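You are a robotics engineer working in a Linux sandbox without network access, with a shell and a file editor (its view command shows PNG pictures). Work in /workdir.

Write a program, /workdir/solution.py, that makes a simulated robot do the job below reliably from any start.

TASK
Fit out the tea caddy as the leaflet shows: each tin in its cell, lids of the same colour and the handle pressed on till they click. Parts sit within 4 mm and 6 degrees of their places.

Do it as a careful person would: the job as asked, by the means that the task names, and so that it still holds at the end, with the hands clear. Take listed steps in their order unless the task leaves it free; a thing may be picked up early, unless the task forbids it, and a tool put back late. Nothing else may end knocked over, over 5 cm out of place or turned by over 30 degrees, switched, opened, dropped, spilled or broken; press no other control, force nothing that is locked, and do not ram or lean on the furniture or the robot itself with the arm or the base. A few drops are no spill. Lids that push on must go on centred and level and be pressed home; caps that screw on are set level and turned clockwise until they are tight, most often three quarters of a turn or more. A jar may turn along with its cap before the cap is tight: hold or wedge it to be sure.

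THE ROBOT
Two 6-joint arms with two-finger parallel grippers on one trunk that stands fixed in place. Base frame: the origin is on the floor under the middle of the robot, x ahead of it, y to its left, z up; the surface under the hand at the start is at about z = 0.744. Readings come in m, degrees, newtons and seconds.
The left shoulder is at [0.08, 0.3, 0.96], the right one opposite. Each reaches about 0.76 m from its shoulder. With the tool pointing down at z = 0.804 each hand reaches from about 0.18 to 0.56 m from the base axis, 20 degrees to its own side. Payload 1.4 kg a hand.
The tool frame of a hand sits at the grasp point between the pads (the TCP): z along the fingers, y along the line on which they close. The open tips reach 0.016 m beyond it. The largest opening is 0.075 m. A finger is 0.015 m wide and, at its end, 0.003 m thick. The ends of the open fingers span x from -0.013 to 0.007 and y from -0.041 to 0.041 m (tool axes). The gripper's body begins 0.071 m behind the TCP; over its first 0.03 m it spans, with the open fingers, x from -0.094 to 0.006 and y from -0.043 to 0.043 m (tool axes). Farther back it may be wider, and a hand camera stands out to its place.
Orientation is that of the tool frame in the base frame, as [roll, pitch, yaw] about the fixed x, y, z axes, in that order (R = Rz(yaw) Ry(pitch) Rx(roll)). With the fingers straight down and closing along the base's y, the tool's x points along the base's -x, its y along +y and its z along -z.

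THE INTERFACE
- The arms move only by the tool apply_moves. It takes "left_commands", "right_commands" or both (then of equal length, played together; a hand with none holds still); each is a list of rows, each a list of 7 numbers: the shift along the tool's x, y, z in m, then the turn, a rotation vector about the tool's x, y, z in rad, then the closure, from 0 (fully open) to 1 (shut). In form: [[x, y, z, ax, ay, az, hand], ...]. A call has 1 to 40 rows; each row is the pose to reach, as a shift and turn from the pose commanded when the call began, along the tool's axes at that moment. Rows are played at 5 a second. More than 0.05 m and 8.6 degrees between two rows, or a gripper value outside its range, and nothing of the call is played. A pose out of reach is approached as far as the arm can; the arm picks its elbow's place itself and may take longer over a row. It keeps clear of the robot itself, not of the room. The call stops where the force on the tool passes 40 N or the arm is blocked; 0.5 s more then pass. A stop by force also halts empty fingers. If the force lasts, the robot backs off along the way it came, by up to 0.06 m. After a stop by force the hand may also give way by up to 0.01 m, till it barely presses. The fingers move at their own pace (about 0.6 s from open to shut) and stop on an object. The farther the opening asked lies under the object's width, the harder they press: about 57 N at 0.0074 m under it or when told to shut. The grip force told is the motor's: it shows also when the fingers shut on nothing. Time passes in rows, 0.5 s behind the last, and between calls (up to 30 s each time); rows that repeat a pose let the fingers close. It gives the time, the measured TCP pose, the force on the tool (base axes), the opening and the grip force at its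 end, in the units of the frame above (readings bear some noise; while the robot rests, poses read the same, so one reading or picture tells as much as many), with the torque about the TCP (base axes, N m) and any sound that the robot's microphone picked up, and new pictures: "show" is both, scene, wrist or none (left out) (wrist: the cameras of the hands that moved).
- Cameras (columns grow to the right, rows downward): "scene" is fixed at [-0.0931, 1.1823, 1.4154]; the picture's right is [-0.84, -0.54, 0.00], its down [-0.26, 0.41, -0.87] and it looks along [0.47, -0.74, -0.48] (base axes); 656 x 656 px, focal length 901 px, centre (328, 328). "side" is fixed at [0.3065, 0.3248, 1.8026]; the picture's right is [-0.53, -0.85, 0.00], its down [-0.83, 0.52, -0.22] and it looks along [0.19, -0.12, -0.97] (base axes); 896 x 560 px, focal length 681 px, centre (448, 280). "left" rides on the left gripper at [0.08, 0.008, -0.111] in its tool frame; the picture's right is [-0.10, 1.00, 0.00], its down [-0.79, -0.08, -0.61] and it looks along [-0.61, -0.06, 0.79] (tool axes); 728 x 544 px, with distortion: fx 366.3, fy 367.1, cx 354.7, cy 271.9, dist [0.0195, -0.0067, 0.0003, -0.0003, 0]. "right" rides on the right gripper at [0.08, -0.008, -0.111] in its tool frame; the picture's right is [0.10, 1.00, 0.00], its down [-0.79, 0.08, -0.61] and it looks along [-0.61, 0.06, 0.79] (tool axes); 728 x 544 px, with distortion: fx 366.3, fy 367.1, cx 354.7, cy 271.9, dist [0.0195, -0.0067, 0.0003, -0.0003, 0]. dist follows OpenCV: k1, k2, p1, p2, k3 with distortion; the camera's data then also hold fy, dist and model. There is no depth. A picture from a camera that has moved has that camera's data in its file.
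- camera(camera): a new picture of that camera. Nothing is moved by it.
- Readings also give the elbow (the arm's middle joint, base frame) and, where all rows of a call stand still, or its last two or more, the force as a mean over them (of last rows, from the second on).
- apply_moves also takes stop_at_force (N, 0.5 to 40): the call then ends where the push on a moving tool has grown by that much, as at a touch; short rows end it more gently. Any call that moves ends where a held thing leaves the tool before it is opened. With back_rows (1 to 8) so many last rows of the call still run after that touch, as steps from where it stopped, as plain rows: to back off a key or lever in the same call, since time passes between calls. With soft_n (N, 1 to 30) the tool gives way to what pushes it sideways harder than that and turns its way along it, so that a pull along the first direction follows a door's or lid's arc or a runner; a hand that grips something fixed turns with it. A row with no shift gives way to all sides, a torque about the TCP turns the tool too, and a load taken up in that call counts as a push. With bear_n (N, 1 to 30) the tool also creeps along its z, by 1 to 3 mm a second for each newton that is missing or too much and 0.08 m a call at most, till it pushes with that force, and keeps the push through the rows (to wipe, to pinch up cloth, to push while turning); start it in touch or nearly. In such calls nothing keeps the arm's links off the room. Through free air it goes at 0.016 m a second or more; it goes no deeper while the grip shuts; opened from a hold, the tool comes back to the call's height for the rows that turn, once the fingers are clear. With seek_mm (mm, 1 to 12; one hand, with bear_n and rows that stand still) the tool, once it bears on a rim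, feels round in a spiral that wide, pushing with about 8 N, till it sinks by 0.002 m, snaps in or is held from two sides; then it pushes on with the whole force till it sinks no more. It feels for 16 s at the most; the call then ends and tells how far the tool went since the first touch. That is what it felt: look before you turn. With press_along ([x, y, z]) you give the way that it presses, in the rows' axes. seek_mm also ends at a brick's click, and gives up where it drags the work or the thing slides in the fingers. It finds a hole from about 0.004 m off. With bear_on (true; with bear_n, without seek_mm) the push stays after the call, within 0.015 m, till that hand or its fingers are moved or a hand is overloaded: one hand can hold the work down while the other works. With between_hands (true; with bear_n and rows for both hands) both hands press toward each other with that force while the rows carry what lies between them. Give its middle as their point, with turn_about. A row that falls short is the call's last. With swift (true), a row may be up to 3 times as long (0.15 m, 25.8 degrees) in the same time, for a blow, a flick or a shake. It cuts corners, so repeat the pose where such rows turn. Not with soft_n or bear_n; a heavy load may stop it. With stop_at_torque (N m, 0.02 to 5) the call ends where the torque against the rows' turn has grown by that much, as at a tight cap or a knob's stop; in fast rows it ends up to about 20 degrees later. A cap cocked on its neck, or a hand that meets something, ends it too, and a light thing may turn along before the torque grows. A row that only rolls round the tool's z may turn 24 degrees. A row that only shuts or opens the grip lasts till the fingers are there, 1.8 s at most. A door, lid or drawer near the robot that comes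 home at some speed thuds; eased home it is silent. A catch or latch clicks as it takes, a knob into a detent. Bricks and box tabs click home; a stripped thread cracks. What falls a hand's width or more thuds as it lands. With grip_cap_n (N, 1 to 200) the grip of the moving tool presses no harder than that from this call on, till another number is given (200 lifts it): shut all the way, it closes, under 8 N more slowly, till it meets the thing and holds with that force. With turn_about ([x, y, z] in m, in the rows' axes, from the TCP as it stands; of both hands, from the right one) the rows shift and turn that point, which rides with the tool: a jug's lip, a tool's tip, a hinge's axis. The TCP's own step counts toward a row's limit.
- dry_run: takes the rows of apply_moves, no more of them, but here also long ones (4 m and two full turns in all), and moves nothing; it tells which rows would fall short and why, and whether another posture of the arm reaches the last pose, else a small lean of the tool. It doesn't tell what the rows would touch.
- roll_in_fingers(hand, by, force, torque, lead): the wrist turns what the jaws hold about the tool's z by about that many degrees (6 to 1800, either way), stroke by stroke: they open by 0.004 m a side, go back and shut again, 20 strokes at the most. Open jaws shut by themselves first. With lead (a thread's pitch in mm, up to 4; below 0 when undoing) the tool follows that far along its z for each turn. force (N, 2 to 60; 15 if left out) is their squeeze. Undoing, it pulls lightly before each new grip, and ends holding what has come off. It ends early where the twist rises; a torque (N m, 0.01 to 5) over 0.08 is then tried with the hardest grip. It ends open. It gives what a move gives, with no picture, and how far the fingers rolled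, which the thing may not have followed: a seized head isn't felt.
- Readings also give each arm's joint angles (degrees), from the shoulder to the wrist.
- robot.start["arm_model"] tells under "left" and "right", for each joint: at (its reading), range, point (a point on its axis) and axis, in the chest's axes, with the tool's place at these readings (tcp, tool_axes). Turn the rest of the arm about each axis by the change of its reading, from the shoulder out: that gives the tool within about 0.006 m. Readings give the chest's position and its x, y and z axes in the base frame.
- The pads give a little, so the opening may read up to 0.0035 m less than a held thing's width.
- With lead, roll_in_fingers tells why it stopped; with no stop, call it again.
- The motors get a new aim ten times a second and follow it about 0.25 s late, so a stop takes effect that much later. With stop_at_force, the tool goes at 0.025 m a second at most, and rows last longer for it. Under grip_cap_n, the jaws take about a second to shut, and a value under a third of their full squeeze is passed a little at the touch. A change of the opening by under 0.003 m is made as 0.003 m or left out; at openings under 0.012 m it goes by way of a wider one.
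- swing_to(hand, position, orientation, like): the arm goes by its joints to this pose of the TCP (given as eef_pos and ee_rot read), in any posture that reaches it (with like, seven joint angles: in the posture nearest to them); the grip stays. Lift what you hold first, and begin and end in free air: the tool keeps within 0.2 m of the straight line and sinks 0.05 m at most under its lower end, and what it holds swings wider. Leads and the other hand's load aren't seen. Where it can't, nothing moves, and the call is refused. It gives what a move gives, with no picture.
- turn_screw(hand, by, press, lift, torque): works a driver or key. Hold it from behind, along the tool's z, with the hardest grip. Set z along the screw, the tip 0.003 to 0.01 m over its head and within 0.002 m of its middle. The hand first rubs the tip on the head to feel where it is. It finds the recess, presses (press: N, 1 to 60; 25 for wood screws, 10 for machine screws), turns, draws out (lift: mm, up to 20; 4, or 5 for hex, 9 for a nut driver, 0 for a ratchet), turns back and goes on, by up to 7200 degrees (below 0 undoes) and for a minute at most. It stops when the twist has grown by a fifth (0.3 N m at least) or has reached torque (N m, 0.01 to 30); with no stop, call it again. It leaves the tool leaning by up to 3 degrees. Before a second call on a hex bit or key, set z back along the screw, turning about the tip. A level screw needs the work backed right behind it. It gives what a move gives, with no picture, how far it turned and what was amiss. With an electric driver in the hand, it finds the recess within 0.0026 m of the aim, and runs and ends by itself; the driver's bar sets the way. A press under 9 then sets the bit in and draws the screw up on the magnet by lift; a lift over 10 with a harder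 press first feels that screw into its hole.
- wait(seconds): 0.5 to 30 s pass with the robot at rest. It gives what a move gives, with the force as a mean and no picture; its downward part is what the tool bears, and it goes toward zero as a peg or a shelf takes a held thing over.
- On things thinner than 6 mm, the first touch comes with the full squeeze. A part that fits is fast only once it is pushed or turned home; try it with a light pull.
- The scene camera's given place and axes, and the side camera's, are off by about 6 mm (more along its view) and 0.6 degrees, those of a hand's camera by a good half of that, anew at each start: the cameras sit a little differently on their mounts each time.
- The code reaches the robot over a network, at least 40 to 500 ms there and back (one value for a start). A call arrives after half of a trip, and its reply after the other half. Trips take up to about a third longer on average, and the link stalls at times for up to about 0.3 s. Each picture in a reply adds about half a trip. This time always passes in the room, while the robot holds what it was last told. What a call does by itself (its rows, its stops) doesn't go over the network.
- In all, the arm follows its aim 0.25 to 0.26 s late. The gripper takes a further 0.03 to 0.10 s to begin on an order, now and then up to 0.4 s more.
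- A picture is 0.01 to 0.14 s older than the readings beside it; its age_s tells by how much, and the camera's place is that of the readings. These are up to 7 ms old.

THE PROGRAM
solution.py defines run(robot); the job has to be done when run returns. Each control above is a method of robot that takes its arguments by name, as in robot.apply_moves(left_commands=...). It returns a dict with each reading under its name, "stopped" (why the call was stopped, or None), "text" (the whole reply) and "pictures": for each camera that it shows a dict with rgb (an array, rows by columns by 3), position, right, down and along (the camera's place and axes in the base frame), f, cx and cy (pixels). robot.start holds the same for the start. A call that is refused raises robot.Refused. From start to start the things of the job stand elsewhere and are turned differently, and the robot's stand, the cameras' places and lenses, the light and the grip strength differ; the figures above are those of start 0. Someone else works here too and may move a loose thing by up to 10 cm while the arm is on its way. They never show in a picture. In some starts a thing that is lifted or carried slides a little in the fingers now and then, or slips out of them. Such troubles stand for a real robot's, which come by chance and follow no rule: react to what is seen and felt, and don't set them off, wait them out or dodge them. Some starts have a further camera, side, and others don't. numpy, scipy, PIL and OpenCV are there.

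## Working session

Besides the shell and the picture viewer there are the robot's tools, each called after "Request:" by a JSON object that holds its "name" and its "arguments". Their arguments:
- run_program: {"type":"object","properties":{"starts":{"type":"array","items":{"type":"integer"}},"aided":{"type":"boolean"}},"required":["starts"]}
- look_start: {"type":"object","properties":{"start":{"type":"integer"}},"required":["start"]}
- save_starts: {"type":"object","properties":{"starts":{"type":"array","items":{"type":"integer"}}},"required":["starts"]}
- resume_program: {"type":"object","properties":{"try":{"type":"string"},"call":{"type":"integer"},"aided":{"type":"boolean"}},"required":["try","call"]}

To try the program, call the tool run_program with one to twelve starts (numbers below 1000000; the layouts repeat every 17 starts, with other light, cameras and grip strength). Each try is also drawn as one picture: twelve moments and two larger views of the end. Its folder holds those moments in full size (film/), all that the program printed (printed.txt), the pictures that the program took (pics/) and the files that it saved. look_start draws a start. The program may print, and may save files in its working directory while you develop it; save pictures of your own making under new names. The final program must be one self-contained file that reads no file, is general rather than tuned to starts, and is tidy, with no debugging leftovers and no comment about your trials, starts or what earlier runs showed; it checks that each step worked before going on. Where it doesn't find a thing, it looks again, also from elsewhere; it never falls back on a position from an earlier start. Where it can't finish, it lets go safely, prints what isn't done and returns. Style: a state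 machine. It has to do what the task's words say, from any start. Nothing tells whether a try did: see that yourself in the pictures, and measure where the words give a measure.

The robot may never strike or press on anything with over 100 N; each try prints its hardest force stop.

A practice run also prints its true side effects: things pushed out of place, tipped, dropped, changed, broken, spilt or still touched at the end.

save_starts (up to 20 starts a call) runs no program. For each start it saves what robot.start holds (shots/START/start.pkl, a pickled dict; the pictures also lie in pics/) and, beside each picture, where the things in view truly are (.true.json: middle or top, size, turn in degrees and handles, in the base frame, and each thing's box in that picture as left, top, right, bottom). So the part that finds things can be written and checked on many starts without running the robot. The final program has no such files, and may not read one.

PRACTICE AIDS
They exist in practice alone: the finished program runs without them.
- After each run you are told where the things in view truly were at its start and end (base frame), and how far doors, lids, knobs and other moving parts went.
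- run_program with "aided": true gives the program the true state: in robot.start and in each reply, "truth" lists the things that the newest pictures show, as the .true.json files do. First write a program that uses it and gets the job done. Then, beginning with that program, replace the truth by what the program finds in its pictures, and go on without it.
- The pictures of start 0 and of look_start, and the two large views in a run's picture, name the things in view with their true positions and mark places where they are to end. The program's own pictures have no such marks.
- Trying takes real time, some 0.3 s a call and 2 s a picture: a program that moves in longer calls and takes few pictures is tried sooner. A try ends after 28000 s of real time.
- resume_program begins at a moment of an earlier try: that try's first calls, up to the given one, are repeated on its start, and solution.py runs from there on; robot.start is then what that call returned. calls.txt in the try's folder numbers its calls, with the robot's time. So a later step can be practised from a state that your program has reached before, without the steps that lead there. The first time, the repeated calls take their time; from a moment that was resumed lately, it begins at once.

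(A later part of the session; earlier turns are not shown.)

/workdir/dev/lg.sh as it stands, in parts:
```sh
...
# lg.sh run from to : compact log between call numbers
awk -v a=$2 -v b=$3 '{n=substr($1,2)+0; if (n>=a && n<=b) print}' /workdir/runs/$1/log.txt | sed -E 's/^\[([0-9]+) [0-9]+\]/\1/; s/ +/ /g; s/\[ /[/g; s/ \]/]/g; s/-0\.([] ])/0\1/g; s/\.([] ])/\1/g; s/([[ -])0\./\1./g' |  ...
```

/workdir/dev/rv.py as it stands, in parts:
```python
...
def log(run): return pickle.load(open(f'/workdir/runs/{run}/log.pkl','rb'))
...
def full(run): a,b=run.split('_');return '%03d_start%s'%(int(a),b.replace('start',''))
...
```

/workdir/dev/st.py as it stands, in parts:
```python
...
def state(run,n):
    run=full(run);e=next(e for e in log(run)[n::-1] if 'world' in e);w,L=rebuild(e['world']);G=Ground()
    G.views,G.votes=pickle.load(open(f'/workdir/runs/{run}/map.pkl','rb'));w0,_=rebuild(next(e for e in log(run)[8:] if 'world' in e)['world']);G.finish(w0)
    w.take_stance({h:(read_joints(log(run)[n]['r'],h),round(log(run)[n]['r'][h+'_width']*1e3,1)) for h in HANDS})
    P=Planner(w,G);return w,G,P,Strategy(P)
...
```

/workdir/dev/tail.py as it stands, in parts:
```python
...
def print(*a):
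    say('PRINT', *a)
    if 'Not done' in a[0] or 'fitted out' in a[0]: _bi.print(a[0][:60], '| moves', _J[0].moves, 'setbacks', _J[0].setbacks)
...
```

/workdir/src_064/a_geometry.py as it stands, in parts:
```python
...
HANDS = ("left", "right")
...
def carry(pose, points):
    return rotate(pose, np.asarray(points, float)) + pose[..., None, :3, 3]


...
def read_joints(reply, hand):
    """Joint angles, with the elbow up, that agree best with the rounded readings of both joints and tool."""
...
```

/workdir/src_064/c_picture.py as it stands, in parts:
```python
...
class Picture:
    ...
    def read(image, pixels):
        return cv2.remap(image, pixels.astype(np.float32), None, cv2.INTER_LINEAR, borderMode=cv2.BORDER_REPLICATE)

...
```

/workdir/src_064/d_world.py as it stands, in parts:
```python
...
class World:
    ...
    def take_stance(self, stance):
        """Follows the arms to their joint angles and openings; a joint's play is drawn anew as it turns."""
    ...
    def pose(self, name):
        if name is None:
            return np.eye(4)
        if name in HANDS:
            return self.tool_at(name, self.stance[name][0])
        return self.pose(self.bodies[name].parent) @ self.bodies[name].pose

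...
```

Request:
{"name": "run_program", "arguments": {"starts": [183,180,404,401,431,414,426,187,188,189,190,191]}}

```text
start 183: the program ran to its end; ended at 1472 s after 633 calls; force stops 0; side effects: none; picture: runs/065_start183/film.png
truly, at the start (base frame, m): tea caddy middle [0.518, 0.064, 0.761], turned -81.0 degrees; long divider middle [0.665, -0.228, 0.763], turned -80.0 degrees; short divider middle [0.586, -0.241, 0.763], turned -80.0 degrees; short divider middle [0.625, -0.235, 0.763], turned -80.0 degrees; green tea tin middle [0.342, 0.371, 0.774], turned 126.0 degrees; red tea tin middle [0.623, 0.452, 0.774], turned 149.0 degrees; yellow tea tin middle [0.555, 0.253, 0.774], turned -113.0 degrees; blue tea tin middle [0.423, 0.265, 0.774], turned -40.0 degrees; orange tea tin middle [0.541, 0.417, 0.774], turned 160.0 degrees; purple tea tin middle [0.673, 0.189, 0.774], turned 11.0 degrees; green tin lid middle [0.369, -0.033, 0.746], turned -88.0 degrees; red tin lid middle [0.379, 0.078, 0.746], turned 144.0 degrees; yellow tin lid middle [0.497, -0.255, 0.746], turned -70.0 degrees; blue tin lid middle [0.396, -0.111, 0.746], turned -172.0 degrees; orange tin lid middle [0.798, -0.206, 0.746], turned 178.0 degrees; purple tin lid middle [0.336, 0.227, 0.746], turned -127.0 degrees
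truly, at the end (base frame, m): tea caddy middle [0.463, 0.022, 0.761], turned -91.0 degrees; long divider middle [0.463, 0.022, 0.764], turned 89.0 degrees; short divider middle [0.463, 0.051, 0.764], turned -1.0 degrees; short divider middle [0.462, -0.007, 0.764], turned -1.0 degrees; green tea tin middle [0.491, 0.081, 0.78], turned -171.0 degrees; red tea tin middle [0.49, 0.024, 0.78], turned 68.0 degrees; yellow tea tin middle [0.489, -0.036, 0.78], turned -154.0 degrees; blue tea tin middle [0.432, 0.079, 0.78], turned -22.0 degrees; orange tea tin middle [0.432, 0.023, 0.78], turned -104.0 degrees; purple tea tin middle [0.43, -0.036, 0.78], turned 62.0 degrees; green tin lid middle [0.491, 0.081, 0.814], turned -138.0 degrees; red tin lid middle [0.49, 0.024, 0.814], turned 97.0 degrees; yellow tin lid middle [0.489, -0.036, 0.814], turned -121.0 degrees; blue tin lid middle [0.432, 0.079, 0.814], turned 157.0 degrees; orange tin lid middle [0.432, 0.023, 0.814], turned -140.0 degrees; purple tin lid middle [0.43, -0.036, 0.814], turned -150.0 degrees
The caddy is fitted out. | moves 25 setbacks 0

start 180: the program ran to its end; ended at 3482 s after 1501 calls; force stops 0; side effects: caddy lid blue is still touched; picture: runs/065_start180/film.png
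truly, at the start (base frame, m): tea caddy middle [0.589, 0.099, 0.763], turned -105.0 degrees; long divider middle [0.57, -0.166, 0.765], turned -101.0 degrees; short divider middle [0.491, -0.15, 0.765], turned -101.0 degrees; short divider middle [0.531, -0.158, 0.765], turned -101.0 degrees; green tea tin middle [0.493, 0.503, 0.777], turned 131.0 degrees; red tea tin middle [0.753, 0.211, 0.777], turned 7.0 degrees; yellow tea tin middle [0.544, 0.361, 0.777], turned 153.0 degrees; blue tea tin middle [0.716, 0.053, 0.777], turned 108.0 degrees; orange tea tin middle [0.681, 0.45, 0.777], turned 3.0 degrees; purple tea tin middle [0.472, 0.182, 0.777], turned 46.0 degrees; green tin lid middle [0.439, -0.003, 0.748], turned 5.0 degrees; red tin lid middle [0.368, 0.181, 0.748], turned 164.0 degrees; yellow tin lid middle [0.44, -0.313, 0.748], turned -146.0 degrees; blue tin lid middle [0.793, -0.158, 0.748], turned -36.0 degrees; orange tin lid middle [0.337, -0.13, 0.748], turned -81.0 degrees; purple tin lid middle [0.454, 0.364, 0.748], turned -61.0 degrees
truly, at the end (base frame, m): tea caddy middle [0.46, 0.076, 0.763], turned -91.0 degrees; long divider middle [0.46, 0.076, 0.766], turned -91.0 degrees; short divider middle [0.461, 0.105, 0.766], turned 179.0 degrees; short divider middle [0.46, 0.046, 0.766], turned 179.0 degrees; green tea tin middle [0.49, 0.136, 0.783], turned 89.0 degrees; red tea tin middle [0.488, 0.077, 0.783], turned -75.0 degrees; yellow tea tin middle [0.487, 0.014, 0.783], turned 99.0 degrees; blue tea tin middle [0.432, 0.137, 0.783], turned 145.0 degrees; orange tea tin middle [0.429, 0.077, 0.783], turned 28.0 degrees; purple tea tin middle [0.428, 0.02, 0.783], turned 114.0 degrees; green tin lid middle [0.49, 0.136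, 0.816], turned 173.0 degrees; red tin lid middle [0.488, 0.077, 0.816], turned 151.0 degrees; yellow tin lid middle [0.487, 0.014, 0.816], turned -98.0 degrees; blue tin lid middle [0.434, 0.139, 0.829], turned 73.0 degrees; orange tin lid middle [0.429, 0.077, 0.816], turned 108.0 degrees; purple tin lid middle [0.428, 0.02, 0.816], turned -128.0 degrees

    self.note(self.robot.apply_moves(**rows, **options))
              ~~~~~~~~~~~~~~~~~~~~~~^^^^^^^^^^^^^^^^^^^
  File "solution.py", line 2567, in call
    if _N[0] > 1500: raise RuntimeError('too many calls')
                     ^^^^^^^^^^^^^^^^^^^^^^^^^^^^^^^^^^^^
RuntimeError: too many calls

start 404: the program ran to its end; ended at 1529 s after 575 calls; force stops 0; side effects: none; picture: runs/065_start404/film.png
truly, at the start (base frame, m): tea caddy middle [0.518, 0.064, 0.763], turned -81.0 degrees; long divider middle [0.665, -0.228, 0.765], turned -80.0 degrees; short divider middle [0.586, -0.241, 0.765], turned -80.0 degrees; short divider middle [0.626, -0.235, 0.765], turned -80.0 degrees; green tea tin middle [0.342, 0.371, 0.777], turned 126.0 degrees; red tea tin middle [0.623, 0.452, 0.777], turned 149.0 degrees; yellow tea tin middle [0.555, 0.253, 0.777], turned -113.0 degrees; blue tea tin middle [0.423, 0.265, 0.777], turned -40.0 degrees; orange tea tin middle [0.541, 0.417, 0.777], turned 160.0 degrees; purple tea tin middle [0.673, 0.189, 0.777], turned 11.0 degrees; green tin lid middle [0.369, -0.033, 0.748], turned -88.0 degrees; red tin lid middle [0.379, 0.078, 0.748], turned 144.0 degrees; yellow tin lid middle [0.497, -0.255, 0.748], turned -70.0 degrees; blue tin lid middle [0.396, -0.111, 0.748], turned -172.0 degrees; orange tin lid middle [0.798, -0.206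, 0.748], turned 178.0 degrees; purple tin lid middle [0.336, 0.227, 0.748], turned -127.0 degrees
truly, at the end (base frame, m): tea caddy middle [0.473, 0.022, 0.763], turned -92.0 degrees; long divider middle [0.473, 0.022, 0.766], turned 88.0 degrees; short divider middle [0.472, -0.007, 0.766], turned -2.0 degrees; short divider middle [0.474, 0.052, 0.766], turned -2.0 degrees; green tea tin middle [0.503, 0.082, 0.783], turned -164.0 degrees; red tea tin middle [0.5, 0.023, 0.783], turned 66.0 degrees; yellow tea tin middle [0.498, -0.036, 0.783], turned -153.0 degrees; blue tea tin middle [0.444, 0.084, 0.783], turned -22.0 degrees; orange tea tin middle [0.442, 0.025, 0.783], turned -82.0 degrees; purple tea tin middle [0.44, -0.035, 0.783], turned 61.0 degrees; green tin lid middle [0.503, 0.082, 0.816], turned 130.0 degrees; red tin lid middle [0.5, 0.023, 0.816], turned 101.0 degrees; yellow tin lid middle [0.498, -0.036, 0.816], turned -155.0 degrees; blue tin lid middle [0.444, 0.084, 0.816], turned -123.0 degrees; orange tin lid middle [0.442, 0.025, 0.816], turned -145.0 degrees; purple tin lid middle [0.44, -0.035, 0.816], turned 152.0 degrees
The caddy is fitted out. | moves 24 setbacks 1

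start 401: the program ran to its end; ended at 3719 s after 1501 calls; force stops 0; side effects: caddy handle is still touched; picture: runs/065_start401/film.png
truly, at the start (base frame, m): tea caddy middle [0.589, 0.099, 0.77], turned -105.0 degrees; long divider middle [0.57, -0.166, 0.772], turned -101.0 degrees; short divider middle [0.491, -0.15, 0.772], turned -101.0 degrees; short divider middle [0.531, -0.158, 0.772], turned -101.0 degrees; green tea tin middle [0.493, 0.503, 0.783], turned 131.0 degrees; red tea tin middle [0.753, 0.211, 0.783], turned 7.0 degrees; yellow tea tin middle [0.544, 0.361, 0.783], turned 153.0 degrees; blue tea tin middle [0.716, 0.053, 0.783], turned 108.0 degrees; orange tea tin middle [0.681, 0.45, 0.783], turned 3.0 degrees; purple tea tin middle [0.472, 0.183, 0.783], turned 46.0 degrees; green tin lid middle [0.439, -0.003, 0.755], turned 5.0 degrees; red tin lid middle [0.368, 0.181, 0.755], turned 164.0 degrees; yellow tin lid middle [0.44, -0.312, 0.755], turned -146.0 degrees; blue tin lid middle [0.793, -0.158, 0.755], turned -36.0 degrees; orange tin lid middle [0.337, -0.13, 0.755], turned -81.0 degrees; purple tin lid middle [0.454, 0.364, 0.755], turned -61.0 degrees
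truly, at the end (base frame, m): tea caddy middle [0.465, 0.076, 0.77], turned -94.0 degrees; long divider middle [0.465, 0.076, 0.773], turned -94.0 degrees; short divider middle [0.467, 0.105, 0.773], turned 176.0 degrees; short divider middle [0.463, 0.046, 0.773], turned 176.0 degrees; green tea tin middle [0.497, 0.134, 0.789], turned 89.0 degrees; red tea tin middle [0.492, 0.075, 0.789], turned 43.0 degrees; yellow tea tin middle [0.488, 0.016, 0.789], turned 98.0 degrees; blue tea tin middle [0.441, 0.134, 0.789], turned 148.0 degrees; orange tea tin middle [0.434, 0.075, 0.789], turned 20.0 degrees; purple tea tin middle [0.43, 0.021, 0.789], turned -4.0 degrees; green tin lid middle [0.497, 0.134, 0.823], turned 170.0 degrees; red tin lid middle [0.492, 0.075, 0.823], turned 152.0 degrees; yellow tin lid middle [0.488, 0.016, 0.823], turned -91.0 degrees; blue tin lid middle [0.441, 0.126, 0.832], turned -104.0 degrees; orange tin lid middle [0.434, 0.075, 0.823], turned -55.0 degrees; purple tin lid middle [0.43, 0.021, 0.823], turned -134.0 degrees

    self.note(self.robot.apply_moves(**rows, **options))
              ~~~~~~~~~~~~~~~~~~~~~~^^^^^^^^^^^^^^^^^^^
  File "solution.py", line 2567, in call
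    if _N[0] > 1500: raise RuntimeError('too many calls')
                     ^^^^^^^^^^^^^^^^^^^^^^^^^^^^^^^^^^^^
RuntimeError: too many calls

start 431: the program ran to its end; ended at 1296 s after 598 calls; force stops 0; side effects: none; picture: runs/065_start431/film.png
truly, at the start (base frame, m): tea caddy middle [0.553, -0.002, 0.767], turned -92.0 degrees; long divider middle [0.609, -0.289, 0.769], turned -86.0 degrees; short divider middle [0.529, -0.294, 0.769], turned -86.0 degrees; short divider middle [0.569, -0.292, 0.769], turned -86.0 degrees; green tea tin middle [0.386, 0.334, 0.781], turned 132.0 degrees; red tea tin middle [0.568, 0.179, 0.781], turned -149.0 degrees; yellow tea tin middle [0.476, 0.211, 0.781], turned -85.0 degrees; blue tea tin middle [0.562, 0.379, 0.781], turned -80.0 degrees; orange tea tin middle [0.673, 0.276, 0.781], turned 144.0 degrees; purple tea tin middle [0.66, 0.182, 0.781], turned 125.0 degrees; green tin lid middle [0.42, -0.052, 0.752], turned 148.0 degrees; red tin lid middle [0.383, 0.058, 0.752], turned -41.0 degrees; yellow tin lid middle [0.445, -0.207, 0.752], turned 73.0 degrees; blue tin lid middle [0.784, -0.267, 0.752], turned 31.0 degrees; orange tin lid middle [0.359, -0.256, 0.752], turned -91.0 degrees; purple tin lid middle [0.357, -0.165, 0.752], turned 63.0 degrees
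truly, at the end (base frame, m): tea caddy middle [0.45, -0.023, 0.767], turned -117.0 degrees; long divider middle [0.45, -0.023, 0.77], turned 63.0 degrees; short divider middle [0.463, 0.003, 0.77], turned -27.0 degrees; short divider middle [0.436, -0.049, 0.77], turned -27.0 degrees; green tea tin middle [0.502, 0.019, 0.787], turned 86.0 degrees; red tea tin middle [0.474, -0.036, 0.787], turned 147.0 degrees; yellow tea tin middle [0.447, -0.088, 0.787], turned -155.0 degrees; blue tea tin middle [0.448, 0.042, 0.787], turned -130.0 degrees; orange tea tin middle [0.423, -0.009, 0.787], turned 156.0 degrees; purple tea tin middle [0.395, -0.063, 0.787], turned 158.0 degrees; green tin lid middle [0.502, 0.019, 0.82], turned 62.0 degrees; red tin lid middle [0.474, -0.036, 0.82], turned 103.0 degrees; yellow tin lid middle [0.447, -0.088, 0.82], turned 95.0 degrees; blue tin lid middle [0.448, 0.042, 0.82], turned 51.0 degrees; orange tin lid middle [0.423, -0.009, 0.82], turned 1.0 degrees; purple tin lid middle [0.395, -0.063, 0.82], turned 36.0 degrees
The caddy is fitted out. | moves 27 setbacks 0

start 414: the program ran to its end; ended at 1585 s after 605 calls; force stops 0; side effects: none; picture: runs/065_start414/film.png
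truly, at the start (base frame, m): tea caddy middle [0.553, -0.002, 0.762], turned -92.0 degrees; long divider middle [0.609, -0.289, 0.764], turned -86.0 degrees; short divider middle [0.529, -0.294, 0.764], turned -86.0 degrees; short divider middle [0.569, -0.291, 0.764], turned -86.0 degrees; green tea tin middle [0.386, 0.334, 0.776], turned 132.0 degrees; red tea tin middle [0.568, 0.179, 0.776], turned -149.0 degrees; yellow tea tin middle [0.476, 0.211, 0.776], turned -85.0 degrees; blue tea tin middle [0.562, 0.38, 0.776], turned -80.0 degrees; orange tea tin middle [0.673, 0.276, 0.776], turned 144.0 degrees; purple tea tin middle [0.66, 0.182, 0.776], turned 125.0 degrees; green tin lid middle [0.42, -0.052, 0.747], turned 148.0 degrees; red tin lid middle [0.383, 0.058, 0.747], turned -41.0 degrees; yellow tin lid middle [0.445, -0.207, 0.747], turned 73.0 degrees; blue tin lid middle [0.785, -0.267, 0.747], turned 31.0 degrees; orange tin lid middle [0.359, -0.256, 0.747], turned -91.0 degrees; purple tin lid middle [0.357, -0.165, 0.747], turned 63.0 degrees
truly, at the end (base frame, m): tea caddy middle [0.448, -0.022, 0.762], turned -116.0 degrees; long divider middle [0.448, -0.022, 0.765], turned 64.0 degrees; short divider middle [0.435, -0.048, 0.765], turned -26.0 degrees; short divider middle [0.461, 0.004, 0.765], turned -26.0 degrees; green tea tin middle [0.498, 0.019, 0.782], turned 86.0 degrees; red tea tin middle [0.474, -0.032, 0.782], turned -130.0 degrees; yellow tea tin middle [0.447, -0.089, 0.782], turned -151.0 degrees; blue tea tin middle [0.445, 0.043, 0.782], turned -127.0 degrees; orange tea tin middle [0.42, -0.009, 0.782], turned 157.0 degrees; purple tea tin middle [0.394, -0.062, 0.782], turned 157.0 degrees; green tin lid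 middle [0.498, 0.019, 0.815], turned -177.0 degrees; red tin lid middle [0.474, -0.032, 0.815], turned 103.0 degrees; yellow tin lid middle [0.447, -0.089, 0.815], turned -36.0 degrees; blue tin lid middle [0.445, 0.043, 0.815], turned 50.0 degrees; orange tin lid middle [0.42, -0.009, 0.815], turned 2.0 degrees; purple tin lid middle [0.394, -0.062, 0.815], turned -123.0 degrees
The caddy is fitted out. | moves 28 setbacks 1

start 426: the program ran to its end; ended at 2087 s after 821 calls; force stops 0; side effects: none; picture: runs/065_start426/film.png
truly, at the start (base frame, m): tea caddy middle [0.624, -0.119, 0.762], turned -126.0 degrees; long divider middle [0.496, -0.373, 0.764], turned -108.0 degrees; short divider middle [0.42, -0.348, 0.764], turned -108.0 degrees; short divider middle [0.458, -0.36, 0.764], turned -108.0 degrees; green tea tin middle [0.976, 0.004, 0.776], turned 106.0 degrees; red tea tin middle [0.651, 0.247, 0.776], turned 86.0 degrees; yellow tea tin middle [0.761, 0.006, 0.776], turned 14.0 degrees; blue tea tin middle [0.466, -0.037, 0.776], turned -119.0 degrees; orange tea tin middle [0.851, 0.113, 0.776], turned -164.0 degrees; purple tea tin middle [0.703, -0.215, 0.776], turned -7.0 degrees; green tin lid middle [0.462, -0.133, 0.747], turned 126.0 degrees; red tin lid middle [0.554, 0.006, 0.747], turned -21.0 degrees; yellow tin lid middle [0.363, -0.16, 0.747], turned -28.0 degrees; blue tin lid middle [0.286, -0.345, 0.747], turned -175.0 degrees; orange tin lid middle [0.302, -0.248, 0.747], turned -74.0 degrees; purple tin lid middle [0.647, 0.113, 0.747], turned 112.0 degrees
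truly, at the end (base frame, m): tea caddy middle [0.429, -0.018, 0.762], turned -118.0 degrees; long divider middle [0.429, -0.018, 0.765], turned -118.0 degrees; short divider middle [0.443, 0.008, 0.765], turned 152.0 degrees; short divider middle [0.415, -0.044, 0.765], turned 152.0 degrees; green tea tin middle [0.482, 0.021, 0.782], turned 97.0 degrees; red tea tin middle [0.453, -0.03, 0.782], turned 28.0 degrees; yellow tea tin middle [0.425, -0.085, 0.782], turned 67.0 degrees; blue tea tin middle [0.429, 0.046, 0.782], turned -37.0 degrees; orange tea tin middle [0.402, -0.006, 0.782], turned -160.0 degrees; purple tea tin middle [0.375, -0.053, 0.782], turned 44.0 degrees; green tin lid middle [0.482, 0.021, 0.816], turned -82.0 degrees; red tin lid middle [0.453, -0.03, 0.816], turned -179.0 degrees; yellow tin lid middle [0.425, -0.085, 0.816], turned -27.0 degrees; blue tin lid middle [0.429, 0.046, 0.816], turned 126.0 degrees; orange tin lid middle [0.402, -0.006, 0.816], turned -3.0 degrees; purple tin lid middle [0.375, -0.053, 0.816], turned 54.0 degrees
The caddy is fitted out. | moves 29 setbacks 0

start 187: the program ran to its end; ended at 1335 s after 539 calls; force stops 0; side effects: none; picture: runs/065_start187/film.png
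truly, at the start (base frame, m): tea caddy middle [0.527, 0.186, 0.763], turned -84.0 degrees; long divider middle [0.655, -0.04, 0.765], turned -87.0 degrees; short divider middle [0.575, -0.044, 0.765], turned -87.0 degrees; short divider middle [0.615, -0.042, 0.765], turned -87.0 degrees; green tea tin middle [0.339, 0.387, 0.776], turned -168.0 degrees; red tea tin middle [0.451, 0.381, 0.776], turned 99.0 degrees; yellow tea tin middle [0.641, 0.268, 0.776], turned -166.0 degrees; blue tea tin middle [0.653, 0.123, 0.776], turned 71.0 degrees; orange tea tin middle [0.385, 0.247, 0.776], turned 168.0 degrees; purple tea tin middle [0.548, 0.367, 0.776], turned 20.0 degrees; green tin lid middle [0.42, -0.048, 0.748], turned 166.0 degrees; red tin lid middle [0.346, 0.524, 0.748], turned -77.0 degrees; yellow tin lid middle [0.392, 0.08, 0.748], turned 52.0 degrees; blue tin lid middle [0.473, -0.18, 0.748], turned 81.0 degrees; orange tin lid middle [0.362, -0.2, 0.748], turned 71.0 degrees; purple tin lid middle [0.378, 0.165, 0.748], turned 25.0 degrees
truly, at the end (base frame, m): tea caddy middle [0.519, 0.187, 0.763], turned -85.0 degrees; long divider middle [0.518, 0.187, 0.766], turned -85.0 degrees; short divider middle [0.521, 0.158, 0.766], turned 5.0 degrees; short divider middle [0.516, 0.217, 0.766], turned 5.0 degrees; green tea tin middle [0.541, 0.249, 0.782], turned -93.0 degrees; red tea tin middle [0.546, 0.191, 0.782], turned -104.0 degrees; yellow tea tin middle [0.551, 0.132, 0.782], turned 169.0 degrees; blue tea tin middle [0.482, 0.244, 0.782], turned 56.0 degrees; orange tea tin middle [0.487, 0.187, 0.782], turned -134.0 degrees; purple tea tin middle [0.493, 0.127, 0.782], turned -14.0 degrees; green tin lid middle [0.541, 0.249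, 0.816], turned -20.0 degrees; red tin lid middle [0.546, 0.191, 0.816], turned 149.0 degrees; yellow tin lid middle [0.551, 0.132, 0.816], turned 47.0 degrees; blue tin lid middle [0.482, 0.244, 0.816], turned -144.0 degrees; orange tin lid middle [0.487, 0.187, 0.816], turned 96.0 degrees; purple tin lid middle [0.493, 0.127, 0.816], turned 141.0 degrees
The caddy is fitted out. | moves 21 setbacks 0

start 188: the program ran to its end; ended at 1670 s after 661 calls; force stops 0; side effects: none; picture: runs/065_start188/film.png
truly, at the start (base frame, m): tea caddy middle [0.544, -0.06, 0.752], turned -126.0 degrees; long divider middle [0.415, -0.314, 0.754], turned -108.0 degrees; short divider middle [0.339, -0.289, 0.754], turned -108.0 degrees; short divider middle [0.377, -0.301, 0.754], turned -108.0 degrees; green tea tin middle [0.895, 0.063, 0.766], turned 106.0 degrees; red tea tin middle [0.571, 0.306, 0.766], turned 86.0 degrees; yellow tea tin middle [0.681, 0.065, 0.766], turned 14.0 degrees; blue tea tin middle [0.385, 0.021, 0.766], turned -119.0 degrees; orange tea tin middle [0.77, 0.172, 0.766], turned -164.0 degrees; purple tea tin middle [0.623, -0.156, 0.766], turned -7.0 degrees; green tin lid middle [0.381, -0.074, 0.737], turned 126.0 degrees; red tin lid middle [0.474, 0.065, 0.737], turned -21.0 degrees; yellow tin lid middle [0.283, -0.101, 0.737], turned -28.0 degrees; blue tin lid middle [0.205, -0.286, 0.737], turned -175.0 degrees; orange tin lid middle [0.221, -0.189, 0.737], turned -74.0 degrees; purple tin lid middle [0.566, 0.172, 0.737], turned 112.0 degrees
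truly, at the end (base frame, m): tea caddy middle [0.458, -0.059, 0.752], turned -149.0 degrees; long divider middle [0.458, -0.059, 0.755], turned -149.0 degrees; short divider middle [0.483, -0.044, 0.755], turned 121.0 degrees; short divider middle [0.433, -0.074, 0.755], turned 121.0 degrees; green tea tin middle [0.521, -0.055, 0.772], turned 127.0 degrees; red tea tin middle [0.472, -0.083, 0.772], turned 26.0 degrees; yellow tea tin middle [0.42, -0.115, 0.772], turned 25.0 degrees; blue tea tin middle [0.491, -0.003, 0.772], turned -109.0 degrees; orange tea tin middle [0.44, -0.033, 0.772], turned -175.0 degrees; purple tea tin middle [0.39, -0.063, 0.772], turned 63.0 degrees; green tin lid middle [0.521, -0.055, 0.805], turned -110.0 degrees; red tin lid middle [0.472, -0.083, 0.805], turned 21.0 degrees; yellow tin lid middle [0.42, -0.115, 0.805], turned -138.0 degrees; blue tin lid middle [0.491, -0.003, 0.805], turned -61.0 degrees; orange tin lid middle [0.44, -0.033, 0.805], turned 116.0 degrees; purple tin lid middle [0.39, -0.063, 0.805], turned 169.0 degrees
The caddy is fitted out. | moves 26 setbacks 2

start 189: the program ran to its end; ended at 1419 s after 553 calls; force stops 0; side effects: none; picture: runs/065_start189/film.png
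truly, at the start (base frame, m): tea caddy middle [0.539, 0.169, 0.757], turned 22.0 degrees; long divider middle [0.694, -0.048, 0.759], turned -68.0 degrees; short divider middle [0.62, -0.078, 0.759], turned -68.0 degrees; short divider middle [0.657, -0.063, 0.759], turned -68.0 degrees; green tea tin middle [0.444, 0.524, 0.771], turned -81.0 degrees; red tea tin middle [0.579, 0.464, 0.771], turned 118.0 degrees; yellow tea tin middle [0.384, 0.372, 0.771], turned 83.0 degrees; blue tea tin middle [0.349, 0.47, 0.771], turned 109.0 degrees; orange tea tin middle [0.427, 0.288, 0.771], turned 161.0 degrees; purple tea tin middle [0.522, 0.586, 0.771], turned -33.0 degrees; green tin lid middle [0.387, 0.074, 0.742], turned 1.0 degrees; red tin lid middle [0.294, 0.386, 0.742], turned 15.0 degrees; yellow tin lid middle [0.515, 0.021, 0.742], turned -79.0 degrees; blue tin lid middle [0.447, -0.226, 0.742], turned -179.0 degrees; orange tin lid middle [0.524, -0.109, 0.742], turned -4.0 degrees; purple tin lid middle [0.547, 0.343, 0.742], turned 20.0 degrees
truly, at the end (base frame, m): tea caddy middle [0.532, 0.171, 0.757], turned 22.0 degrees; long divider middle [0.532, 0.172, 0.76], turned 22.0 degrees; short divider middle [0.559, 0.182, 0.76], turned -68.0 degrees; short divider middle [0.504, 0.16, 0.76], turned -68.0 degrees; green tea tin middle [0.463, 0.178, 0.777], turned 53.0 degrees; red tea tin middle [0.518, 0.2, 0.777], turned 100.0 degrees; yellow tea tin middle [0.573, 0.221, 0.777], turned 67.0 degrees; blue tea tin middle [0.486, 0.123, 0.777], turned -100.0 degrees; orange tea tin middle [0.54, 0.145, 0.777], turned -47.0 degrees; purple tea tin middle [0.594, 0.167, 0.777], turned -91.0 degrees; green tin lid middle [0.463, 0.178, 0.81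], turned 162.0 degrees; red tin lid middle [0.518, 0.2, 0.81], turned 47.0 degrees; yellow tin lid middle [0.573, 0.221, 0.81], turned -79.0 degrees; blue tin lid middle [0.486, 0.123, 0.81], turned 144.0 degrees; orange tin lid middle [0.54, 0.145, 0.81], turned 127.0 degrees; purple tin lid middle [0.594, 0.167, 0.81], turned 2.0 degrees
The caddy is fitted out. | moves 21 setbacks 0

start 190: the program ran to its end; ended at 1258 s after 559 calls; force stops 0; side effects: none; picture: runs/065_start190/film.png
truly, at the start (base frame, m): tea caddy middle [0.598, 0.064, 0.762], turned 6.0 degrees; long divider middle [0.567, -0.155, 0.764], turned -67.0 degrees; short divider middle [0.493, -0.186, 0.764], turned -67.0 degrees; short divider middle [0.53, -0.171, 0.764], turned -67.0 degrees; green tea tin middle [0.48, 0.32, 0.775], turned -39.0 degrees; red tea tin middle [0.647, 0.189, 0.775], turned -82.0 degrees; yellow tea tin middle [0.391, 0.313, 0.775], turned 159.0 degrees; blue tea tin middle [0.499, 0.197, 0.775], turned 4.0 degrees; orange tea tin middle [0.658, 0.423, 0.775], turned 90.0 degrees; purple tea tin middle [0.562, 0.354, 0.775], turned 120.0 degrees; green tin lid middle [0.377, -0.117, 0.747], turned 79.0 degrees; red tin lid middle [0.443, 0.417, 0.747], turned -6.0 degrees; yellow tin lid middle [0.39, -0.217, 0.747], turned -23.0 degrees; blue tin lid middle [0.51, -0.362, 0.747], turned -70.0 degrees; orange tin lid middle [0.406, -0.313, 0.747], turned 77.0 degrees; purple tin lid middle [0.408, 0.088, 0.747], turned -73.0 degrees
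truly, at the end (base frame, m): tea caddy middle [0.411, 0.004, 0.762], turned 19.0 degrees; long divider middle [0.411, 0.004, 0.765], turned 19.0 degrees; short divider middle [0.439, 0.013, 0.765], turned 109.0 degrees; short divider middle [0.383, -0.006, 0.765], turned 109.0 degrees; green tea tin middle [0.344, 0.013, 0.781], turned 109.0 degrees; red tea tin middle [0.399, 0.033, 0.781], turned -52.0 degrees; yellow tea tin middle [0.456, 0.048, 0.781], turned -152.0 degrees; blue tea tin middle [0.364, -0.041, 0.781], turned 174.0 degrees; orange tea tin middle [0.42, -0.025, 0.781], turned 39.0 degrees; purple tea tin middle [0.475, -0.004, 0.781], turned 79.0 degrees; green tin lid middle [0.344, 0.013, 0.815], turned -104.0 degrees; red tin lid middle [0.399, 0.033, 0.815], turned 92.0 degrees; yellow tin lid middle [0.456, 0.048, 0.815], turned 35.0 degrees; blue tin lid middle [0.364, -0.041, 0.815], turned -150.0 degrees; orange tin lid middle [0.42, -0.025, 0.815], turned 86.0 degrees; purple tin lid middle [0.475, -0.004, 0.815], turned -46.0 degrees
The caddy is fitted out. | moves 20 setbacks 0

start 191: the program ran to its end; ended at 1515 s after 572 calls; force stops 0; side effects: none; picture: runs/065_start191/film.png
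truly, at the start (base frame, m): tea caddy middle [0.498, 0.125, 0.767], turned -80.0 degrees; long divider middle [0.689, -0.091, 0.769], turned -84.0 degrees; short divider middle [0.609, -0.099, 0.769], turned -84.0 degrees; short divider middle [0.649, -0.095, 0.769], turned -84.0 degrees; green tea tin middle [0.45, 0.468, 0.78], turned 117.0 degrees; red tea tin middle [0.429, 0.272, 0.78], turned -7.0 degrees; yellow tea tin middle [0.358, 0.481, 0.78], turned 75.0 degrees; blue tea tin middle [0.559, 0.297, 0.78], turned 87.0 degrees; orange tea tin middle [0.338, 0.374, 0.78], turned -106.0 degrees; purple tea tin middle [0.546, 0.421, 0.78], turned -141.0 degrees; green tin lid middle [0.623, 0.223, 0.752], turned -57.0 degrees; red tin lid middle [0.237, 0.469, 0.752], turned -171.0 degrees; yellow tin lid middle [0.425, -0.077, 0.752], turned -23.0 degrees; blue tin lid middle [0.337, -0.114, 0.752], turned -34.0 degrees; orange tin lid middle [0.486, -0.213, 0.752], turned -107.0 degrees; purple tin lid middle [0.244, 0.383, 0.752], turned 91.0 degrees
truly, at the end (base frame, m): tea caddy middle [0.494, 0.126, 0.767], turned -80.0 degrees; long divider middle [0.494, 0.126, 0.77], turned -80.0 degrees; short divider middle [0.499, 0.097, 0.77], turned 10.0 degrees; short divider middle [0.489, 0.156, 0.77], turned 10.0 degrees; green tea tin middle [0.511, 0.19, 0.786], turned 88.0 degrees; red tea tin middle [0.524, 0.133, 0.786], turned 4.0 degrees; yellow tea tin middle [0.531, 0.075, 0.786], turned 23.0 degrees; blue tea tin middle [0.453, 0.18, 0.786], turned 148.0 degrees; orange tea tin middle [0.463, 0.123, 0.786], turned -64.0 degrees; purple tea tin middle [0.473, 0.065, 0.786], turned -31.0 degrees; green tin lid middle [0.511, 0.19, 0.82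], turned -86.0 degrees; red tin lid middle [0.524, 0.133, 0.82], turned -51.0 degrees; yellow tin lid middle [0.531, 0.075, 0.82], turned 107.0 degrees; blue tin lid middle [0.453, 0.18, 0.82], turned -24.0 degrees; orange tin lid middle [0.463, 0.123, 0.82], turned 93.0 degrees; purple tin lid middle [0.473, 0.065, 0.82], turned -100.0 degrees
The caddy is fitted out. | moves 22 setbacks 0
```

```bash
cd /workdir; for s in 180 401; do echo == $s; grep -E "MOVE|PRINT" runs/065_start$s/log.txt | sed -E 's/ +/ /g' | cut -c1-130 | awk '/purple lid.*purple tin/{p=1} p' | head -32; done; for s in 183 404 431 414 188; do echo == $s; grep -E "MOVE|PRINT" runs/065_start$s/log.txt | sed -E 's/ +/ /g' | cut -c1-130 | awk '/purple lid.*purple tin/{p=1;next} p||/PRINT/' | head -12; done
```

```text
== 180
[454 1116] == MOVE purple lid left -> purple tin cost 2.7 tilt 6 from [454. 363.] to [428. 18.]
[477 1170] == MOVE handle right -> table cost 2.2 tilt 30 from [ 604. -176.] to [ 380. -200.]
[497 1224] == MOVE blue lid right -> table cost 10.7 tilt 67 from [ 794. -160.] to [ 720. -170.]
[501 1238] == MOVE blue lid right -> table cost 15.9 tilt 70 from [ 806. -158.] to [ 760. -190.]
[515 1273] == MOVE blue lid right -> table cost 13.9 tilt 67 from [ 799. -163.] to [ 760. -170.]
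[518 1278] == MOVE blue lid right -> table cost 18.5 tilt 70 from [ 806. -161.] to [ 730. -170.]
[535 1323] == MOVE blue lid right -> blue tin cost 7.4 tilt 44 from [ 731. -172.] to [433. 133.]
[589 1452] PRINT ENTER: the blue lid doesn't go in
[667 1635] PRINT ENTER: the blue lid doesn't go in
[751 1825] PRINT ENTER: the blue lid doesn't go in
[761 1847] == MOVE blue lid left -> blue tin cost 2.5 tilt 1 from [432. 263.] to [434. 133.]
[805 1944] PRINT ENTER: the blue lid doesn't go in
[892 2134] PRINT ENTER: the blue lid doesn't go in
[980 2329] PRINT ENTER: the blue lid doesn't go in
[991 2355] == MOVE blue lid left -> blue tin cost 2.6 tilt 14 from [433. 259.] to [432. 134.]
[1038 2451] PRINT ENTER: the blue lid doesn't go in
[1114 2620] PRINT ENTER: the blue lid doesn't go in
[1192 2793] PRINT ENTER: the blue lid doesn't go in
[1203 2824] == MOVE blue lid left -> blue tin cost 3.0 tilt 24 from [473. 259.] to [432. 135.]
[1237 2896] PRINT ENTER: the blue lid doesn't go in
[1319 3078] PRINT ENTER: the blue lid doesn't go in
[1399 3253] PRINT ENTER: the blue lid doesn't go in
[1409 3280] == MOVE blue lid left -> blue tin cost 3.6 tilt 24 from [472. 249.] to [432. 134.]
[1444 3352] PRINT ENTER: the blue lid doesn't go in
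== 401
[603 1536] == MOVE purple lid left -> purple tin cost 2.7 tilt 6 from [451. 361.] to [429. 16.]
[625 1586] == MOVE blue lid right -> table cost 26.6 tilt 58 from [ 791. -161.] to [ 780. -180.]
[629 1601] == MOVE handle right -> table cost 2.2 tilt 30 from [ 601. -177.] to [ 380. -200.]
[650 1659] == MOVE blue lid right -> table cost 10.9 tilt 67 from [ 790. -162.] to [ 720. -150.]
[670 1710] == MOVE blue lid right -> table cost 11.0 tilt 67 from [ 791. -161.] to [ 720. -180.]
[690 1751] == MOVE blue lid right -> blue tin cost 7.6 tilt 44 from [ 729. -178.] to [436. 131.]
[702 1790] PRINT GRIP: the fingers missed the blue lid
[704 1795] == MOVE blue lid right -> blue tin cost 8.9 tilt 44 from [ 729. -178.] to [436. 131.]
[707 1799] == MOVE blue lid right -> table cost 13.0 tilt 67 from [ 799. -171.] to [ 730. -140.]
[725 1842] == MOVE blue lid right -> table cost 10.1 tilt 64 from [ 778. -165.] to [ 700. -150.]
[744 1881] == MOVE blue lid right -> blue tin cost 7.3 tilt 44 from [ 709. -157.] to [437. 131.]
[802 2015] PRINT ENTER: the blue lid doesn't go in
[891 2206] PRINT ENTER: the blue lid doesn't go in
[987 2417] PRINT ENTER: the blue lid doesn't go in
[1089 2651] PRINT ENTER: the blue lid doesn't go in
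[1225 2987] PRINT ENTER: the blue lid doesn't go in
[1326 3234] PRINT ENTER: the blue lid doesn't go in
[1412 3434] PRINT ENTER: the blue lid doesn't go in
[1475 3634] == MOVE handle right -> caddy cost 0.8 tilt 30 from [ 380. -200.] to [462. 70.]
== 183
[478 1106] == MOVE handle right -> table cost 1.6 tilt 3 from [ 580. -244.] to [ 380. -230.]
[500 1163] == MOVE orange lid right -> table cost 11.5 tilt 67 from [ 795. -208.] to [ 720. -210.]
[521 1219] == MOVE orange lid right -> table cost 6.7 tilt 52 from [ 736. -227.] to [ 660. -230.]
[536 1247] == MOVE orange lid right -> orange tin cost 3.9 tilt 39 from [ 688. -230.] to [429. 24.]
[560 1301] == MOVE handle right -> caddy cost 0.6 tilt 25 from [ 380. -230.] to [460. 22.]
[611 1425] == MOVE rack right -> table cost 3.0 tilt 20 from [ 538. -250.] to [ 666. -230.]
[633 1471] PRINT The caddy is fitted out.
== 404
[443 1158] == MOVE handle right -> table cost 1.7 tilt 3 from [ 575. -244.] to [ 380. -230.]
[454 1189] PRINT LIFT: stopped in row 8 (right hand): the held thing left the tool; the commanded pose is now the measured one
[457 1195] == MOVE orange lid right -> table cost 11.6 tilt 67 from [ 798. -206.] to [ 720. -210.]
[475 1248] == MOVE orange lid right -> orange tin cost 8.3 tilt 44 from [ 735. -224.] to [441. 26.]
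[498 1311] == MOVE handle right -> table cost 5.4 tilt 40 from [ 591. -225.] to [ 640. -110.]
[518 1371] == MOVE handle right -> caddy cost 1.1 tilt 35 from [ 641. -111.] to [473. 23.]
[553 1474] == MOVE rack right -> table cost 3.0 tilt 20 from [ 535. -250.] to [ 666. -229.]
[575 1529] PRINT The caddy is fitted out.
== 431
[460 1003] == MOVE blue lid right -> table cost 18.2 tilt 58 from [ 783. -271.] to [ 760. -240.]
[475 1036] == MOVE blue lid right -> table cost 19.7 tilt 52 from [ 759. -242.] to [ 750. -270.]
[488 1064] == MOVE rack right -> table cost 2.8 tilt 10 from [ 536. -296.] to [ 516. -298.]
[500 1089] == MOVE rack right -> table cost 2.8 tilt 10 from [ 528. -296.] to [ 389. -305.]
[518 1122] == MOVE blue lid right -> blue tin cost 4.9 tilt 49 from [ 746. -268.] to [449. 42.]
[538 1166] == MOVE handle right -> caddy cost 0.6 tilt 15 from [ 439. -298.] to [449. -26.]
[572 1245] == MOVE rack right -> table cost 2.8 tilt 10 from [ 399. -302.] to [ 608. -293.]
[598 1296] PRINT The caddy is fitted out.
== 414
[215 575] PRINT CARRY: stopped in row 12 (left hand): the held thing left the tool; the commanded pose is now the measured one
[458 1201] == MOVE blue lid right -> table cost 18.2 tilt 58 from [ 784. -273.] to [ 760. -240.]
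[472 1237] == MOVE blue lid right -> table cost 17.9 tilt 55 from [ 759. -242.] to [ 740. -220.]
[487 1277] == MOVE rack right -> table cost 2.8 tilt 10 from [ 536. -299.] to [ 516. -301.]
[501 1312] == MOVE rack right -> table cost 2.8 tilt 10 from [ 524. -299.] to [ 394. -308.]
[519 1353] == MOVE blue lid right -> blue tin cost 4.6 tilt 49 from [ 738. -223.] to [447. 42.]
[543 1422] == MOVE handle right -> caddy cost 0.6 tilt 15 from [ 454. -304.] to [448. -26.]
[580 1524] == MOVE rack right -> table cost 2.8 tilt 10 from [ 412. -307.] to [ 608. -294.]
[605 1584] PRINT The caddy is fitted out.
== 188
[555 1406] == MOVE blue lid right -> table cost 8.1 tilt 52 from [ 202. -287.] to [ 250. -230.]
[559 1418] PRINT REACH: the arm fell short
[560 1420] == MOVE blue lid right -> table cost 9.2 tilt 52 from [ 202. -287.] to [ 210. -260.]
[573 1442] == MOVE blue lid left -> table cost 10.0 tilt 61 from [ 205. -279.] to [ 250. -220.]
[577 1455] PRINT REACH: the arm fell short
[578 1457] == MOVE blue lid right -> table cost 10.5 tilt 52 from [ 205. -279.] to [ 280. -240.]
[595 1493] == MOVE blue lid right -> blue tin cost 3.3 tilt 19 from [ 281. -246.] to [492. -5.]
[618 1551] == MOVE handle right -> caddy cost 0.9 tilt 25 from [ 564. -210.] to [457. -62.]
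[661 1670] PRINT The caddy is fitted out.
```

```bash
cd /workdir/dev; export OMP_NUM_THREADS=1; python rv.py 65_180:519:r:n 65_180:535:r:n 65_180:538:r:n 65_401:690:r:n 65_401:706:r:n 65_401:746:r:n | cut -c1-60; cat > t5.py <<'E'
from st import *
for run,a,lid in (('65_180',501,'blue lid'),('65_180',518,'blue lid'),('65_401',650,'blue lid'),('65_401',670,'blue lid'),('65_401',707,'blue lid'),('65_401',725,'blue lid'),('65_183',500,'orange lid'),('65_183',521,'orange lid'),('65_404',457,'orange lid'),('65_431',460,'blue lid'),('65_431',475,'blue lid'),('65_414',472,'blue lid')):
    L=log(full(run));txt=open(f'/workdir/runs/{full(run)}/log.txt').read().split('\n')
    num=lambda l:int(l[1:].split()[0])
    a=next(num(l) for l in txt if l.endswith('SLIDE') and num(l)>=a);b=next(num(l) for l in txt if l.endswith('RELEASE') and num(l)>=a)
    w,G,P,S=state(run,a);c=w.pose(lid)[:3,3];print(run,a,'lid',c.round())
    for n in range(a,b+1):
        w.take_stance({h:(read_joints(L[n]['r'],h),round(L[n]['r'][h+'_width']*1e3,1)) for h in HANDS});T=w.pose('right')
        tips=carry(T,np.array([(1.5,s*9,15.9) for s in (-1,1)]));tip=tips[tips[:,2].argmin()]
        print(' %d,%d,%d'%tuple((tip-c).round()),end='')
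    print(' heading',np.degrees(np.arctan2(T[1,2],T[0,2])).round(),'tilt',np.degrees(np.arccos(-T[2,2])).round(),end='')
    w2,*_=state(run,b+6);print('   after',(w2.pose(lid)[:3,3]-c).round())
E
python t5.py
```

```text
65_180:519:r:n 
65_180:535:r:n ra .98/.47/16/1.0
65_180:538:r:n blli .38/1.00/6/.9
65_401:690:r:n ra .95/.14/2/1.0
65_401:706:r:n blli .10/1.00/0/.3
65_401:746:r:n blli .43/1.00/38/1.0
65_180 506 lid [ 806. -158.  743.]
 27,17,21 26,16,17 9,5,15 -10,-7,13 -26,-19,12 -26,-18,12 heading 32.0 tilt 69.0   after [-51. -34.  -0.]
65_180 523 lid [ 806. -161.  743.]
 28,4,19 27,3,14 6,1,13 -13,-5,11 -33,-7,9 -58,-11,-5 -58,-11,-5 heading -1.0 tilt 66.0   after [-87. -12.  -0.]
65_401 659 lid [ 801. -159.  750.]
 28,-3,19 29,-3,15 10,-3,14 -9,0,12 -27,1,10 -50,2,-4 -66,0,-5 -66,1,-4 heading -11.0 tilt 65.0   after [-91.   5.  -0.]
65_401 677 lid [ 800. -158.  750.]
 32,0,20 31,0,14 13,-4,15 -5,-9,13 -22,-14,11 -39,-18,9 -60,-24,-4 -60,-24,-3 heading -1.0 tilt 65.0   after [-91. -24.  -0.]
65_401 713 lid [ 799. -171.  750.]
 23,-3,19 20,-4,11 -1,13,5 -15,10,5 -30,14,5 -54,32,-5 -53,30,-3 heading -10.0 tilt 65.0   after [-81.  32.   0.]
65_401 733 lid [ 786. -163.  750.]
 29,0,25 24,-2,5 1,4,3 -18,3,2 -34,4,2 -52,9,1 -69,12,1 -68,12,3 heading -10.0 tilt 62.0   after [-97.  12.   0.]
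65_183 510 lid [ 795. -208.  739.]
 33,-18,17 32,-18,11 12,-1,12 -2,-15,12 -18,-19,12 -35,-20,12 -49,-21,12 -49,-20,12 heading -11.0 tilt 67.0   after [-77.  -7.  -0.]
65_183 526 lid [ 736. -227.  739.]
 27,-2,21 23,-3,11 1,-1,13 -16,-3,13 -35,-4,13 -54,-5,13 -54,-5,14 heading -0.0 tilt 51.0   after [-81.  -4.   0.]
65_404 464 lid [ 798. -206.  741.]
 31,-15,16 31,-15,12 10,1,11 -5,-15,11 -21,-19,11 -37,-19,11 -54,-18,12 -54,-18,11 heading -11.0 tilt 66.0   after [-81.  -8.  -0.]
65_431 467 lid [ 783. -271.  744.]
 25,-9,15 23,-9,10 10,8,12 -1,22,12 -1,24,12 heading -20.0 tilt 58.0   after [-26.  33.  -0.]
65_431 480 lid [ 759. -242.  744.]
 21,11,14 20,11,10 15,-5,12 11,-17,12 11,-17,12 heading 28.0 tilt 52.0   after [-11. -29.   0.]
65_414 479 lid [ 759. -242.  740.]
 24,-4,14 27,-3,10 14,11,12 4,21,12 3,21,12 heading -0.0 tilt 55.0   after [-21.  22.   0.]
```

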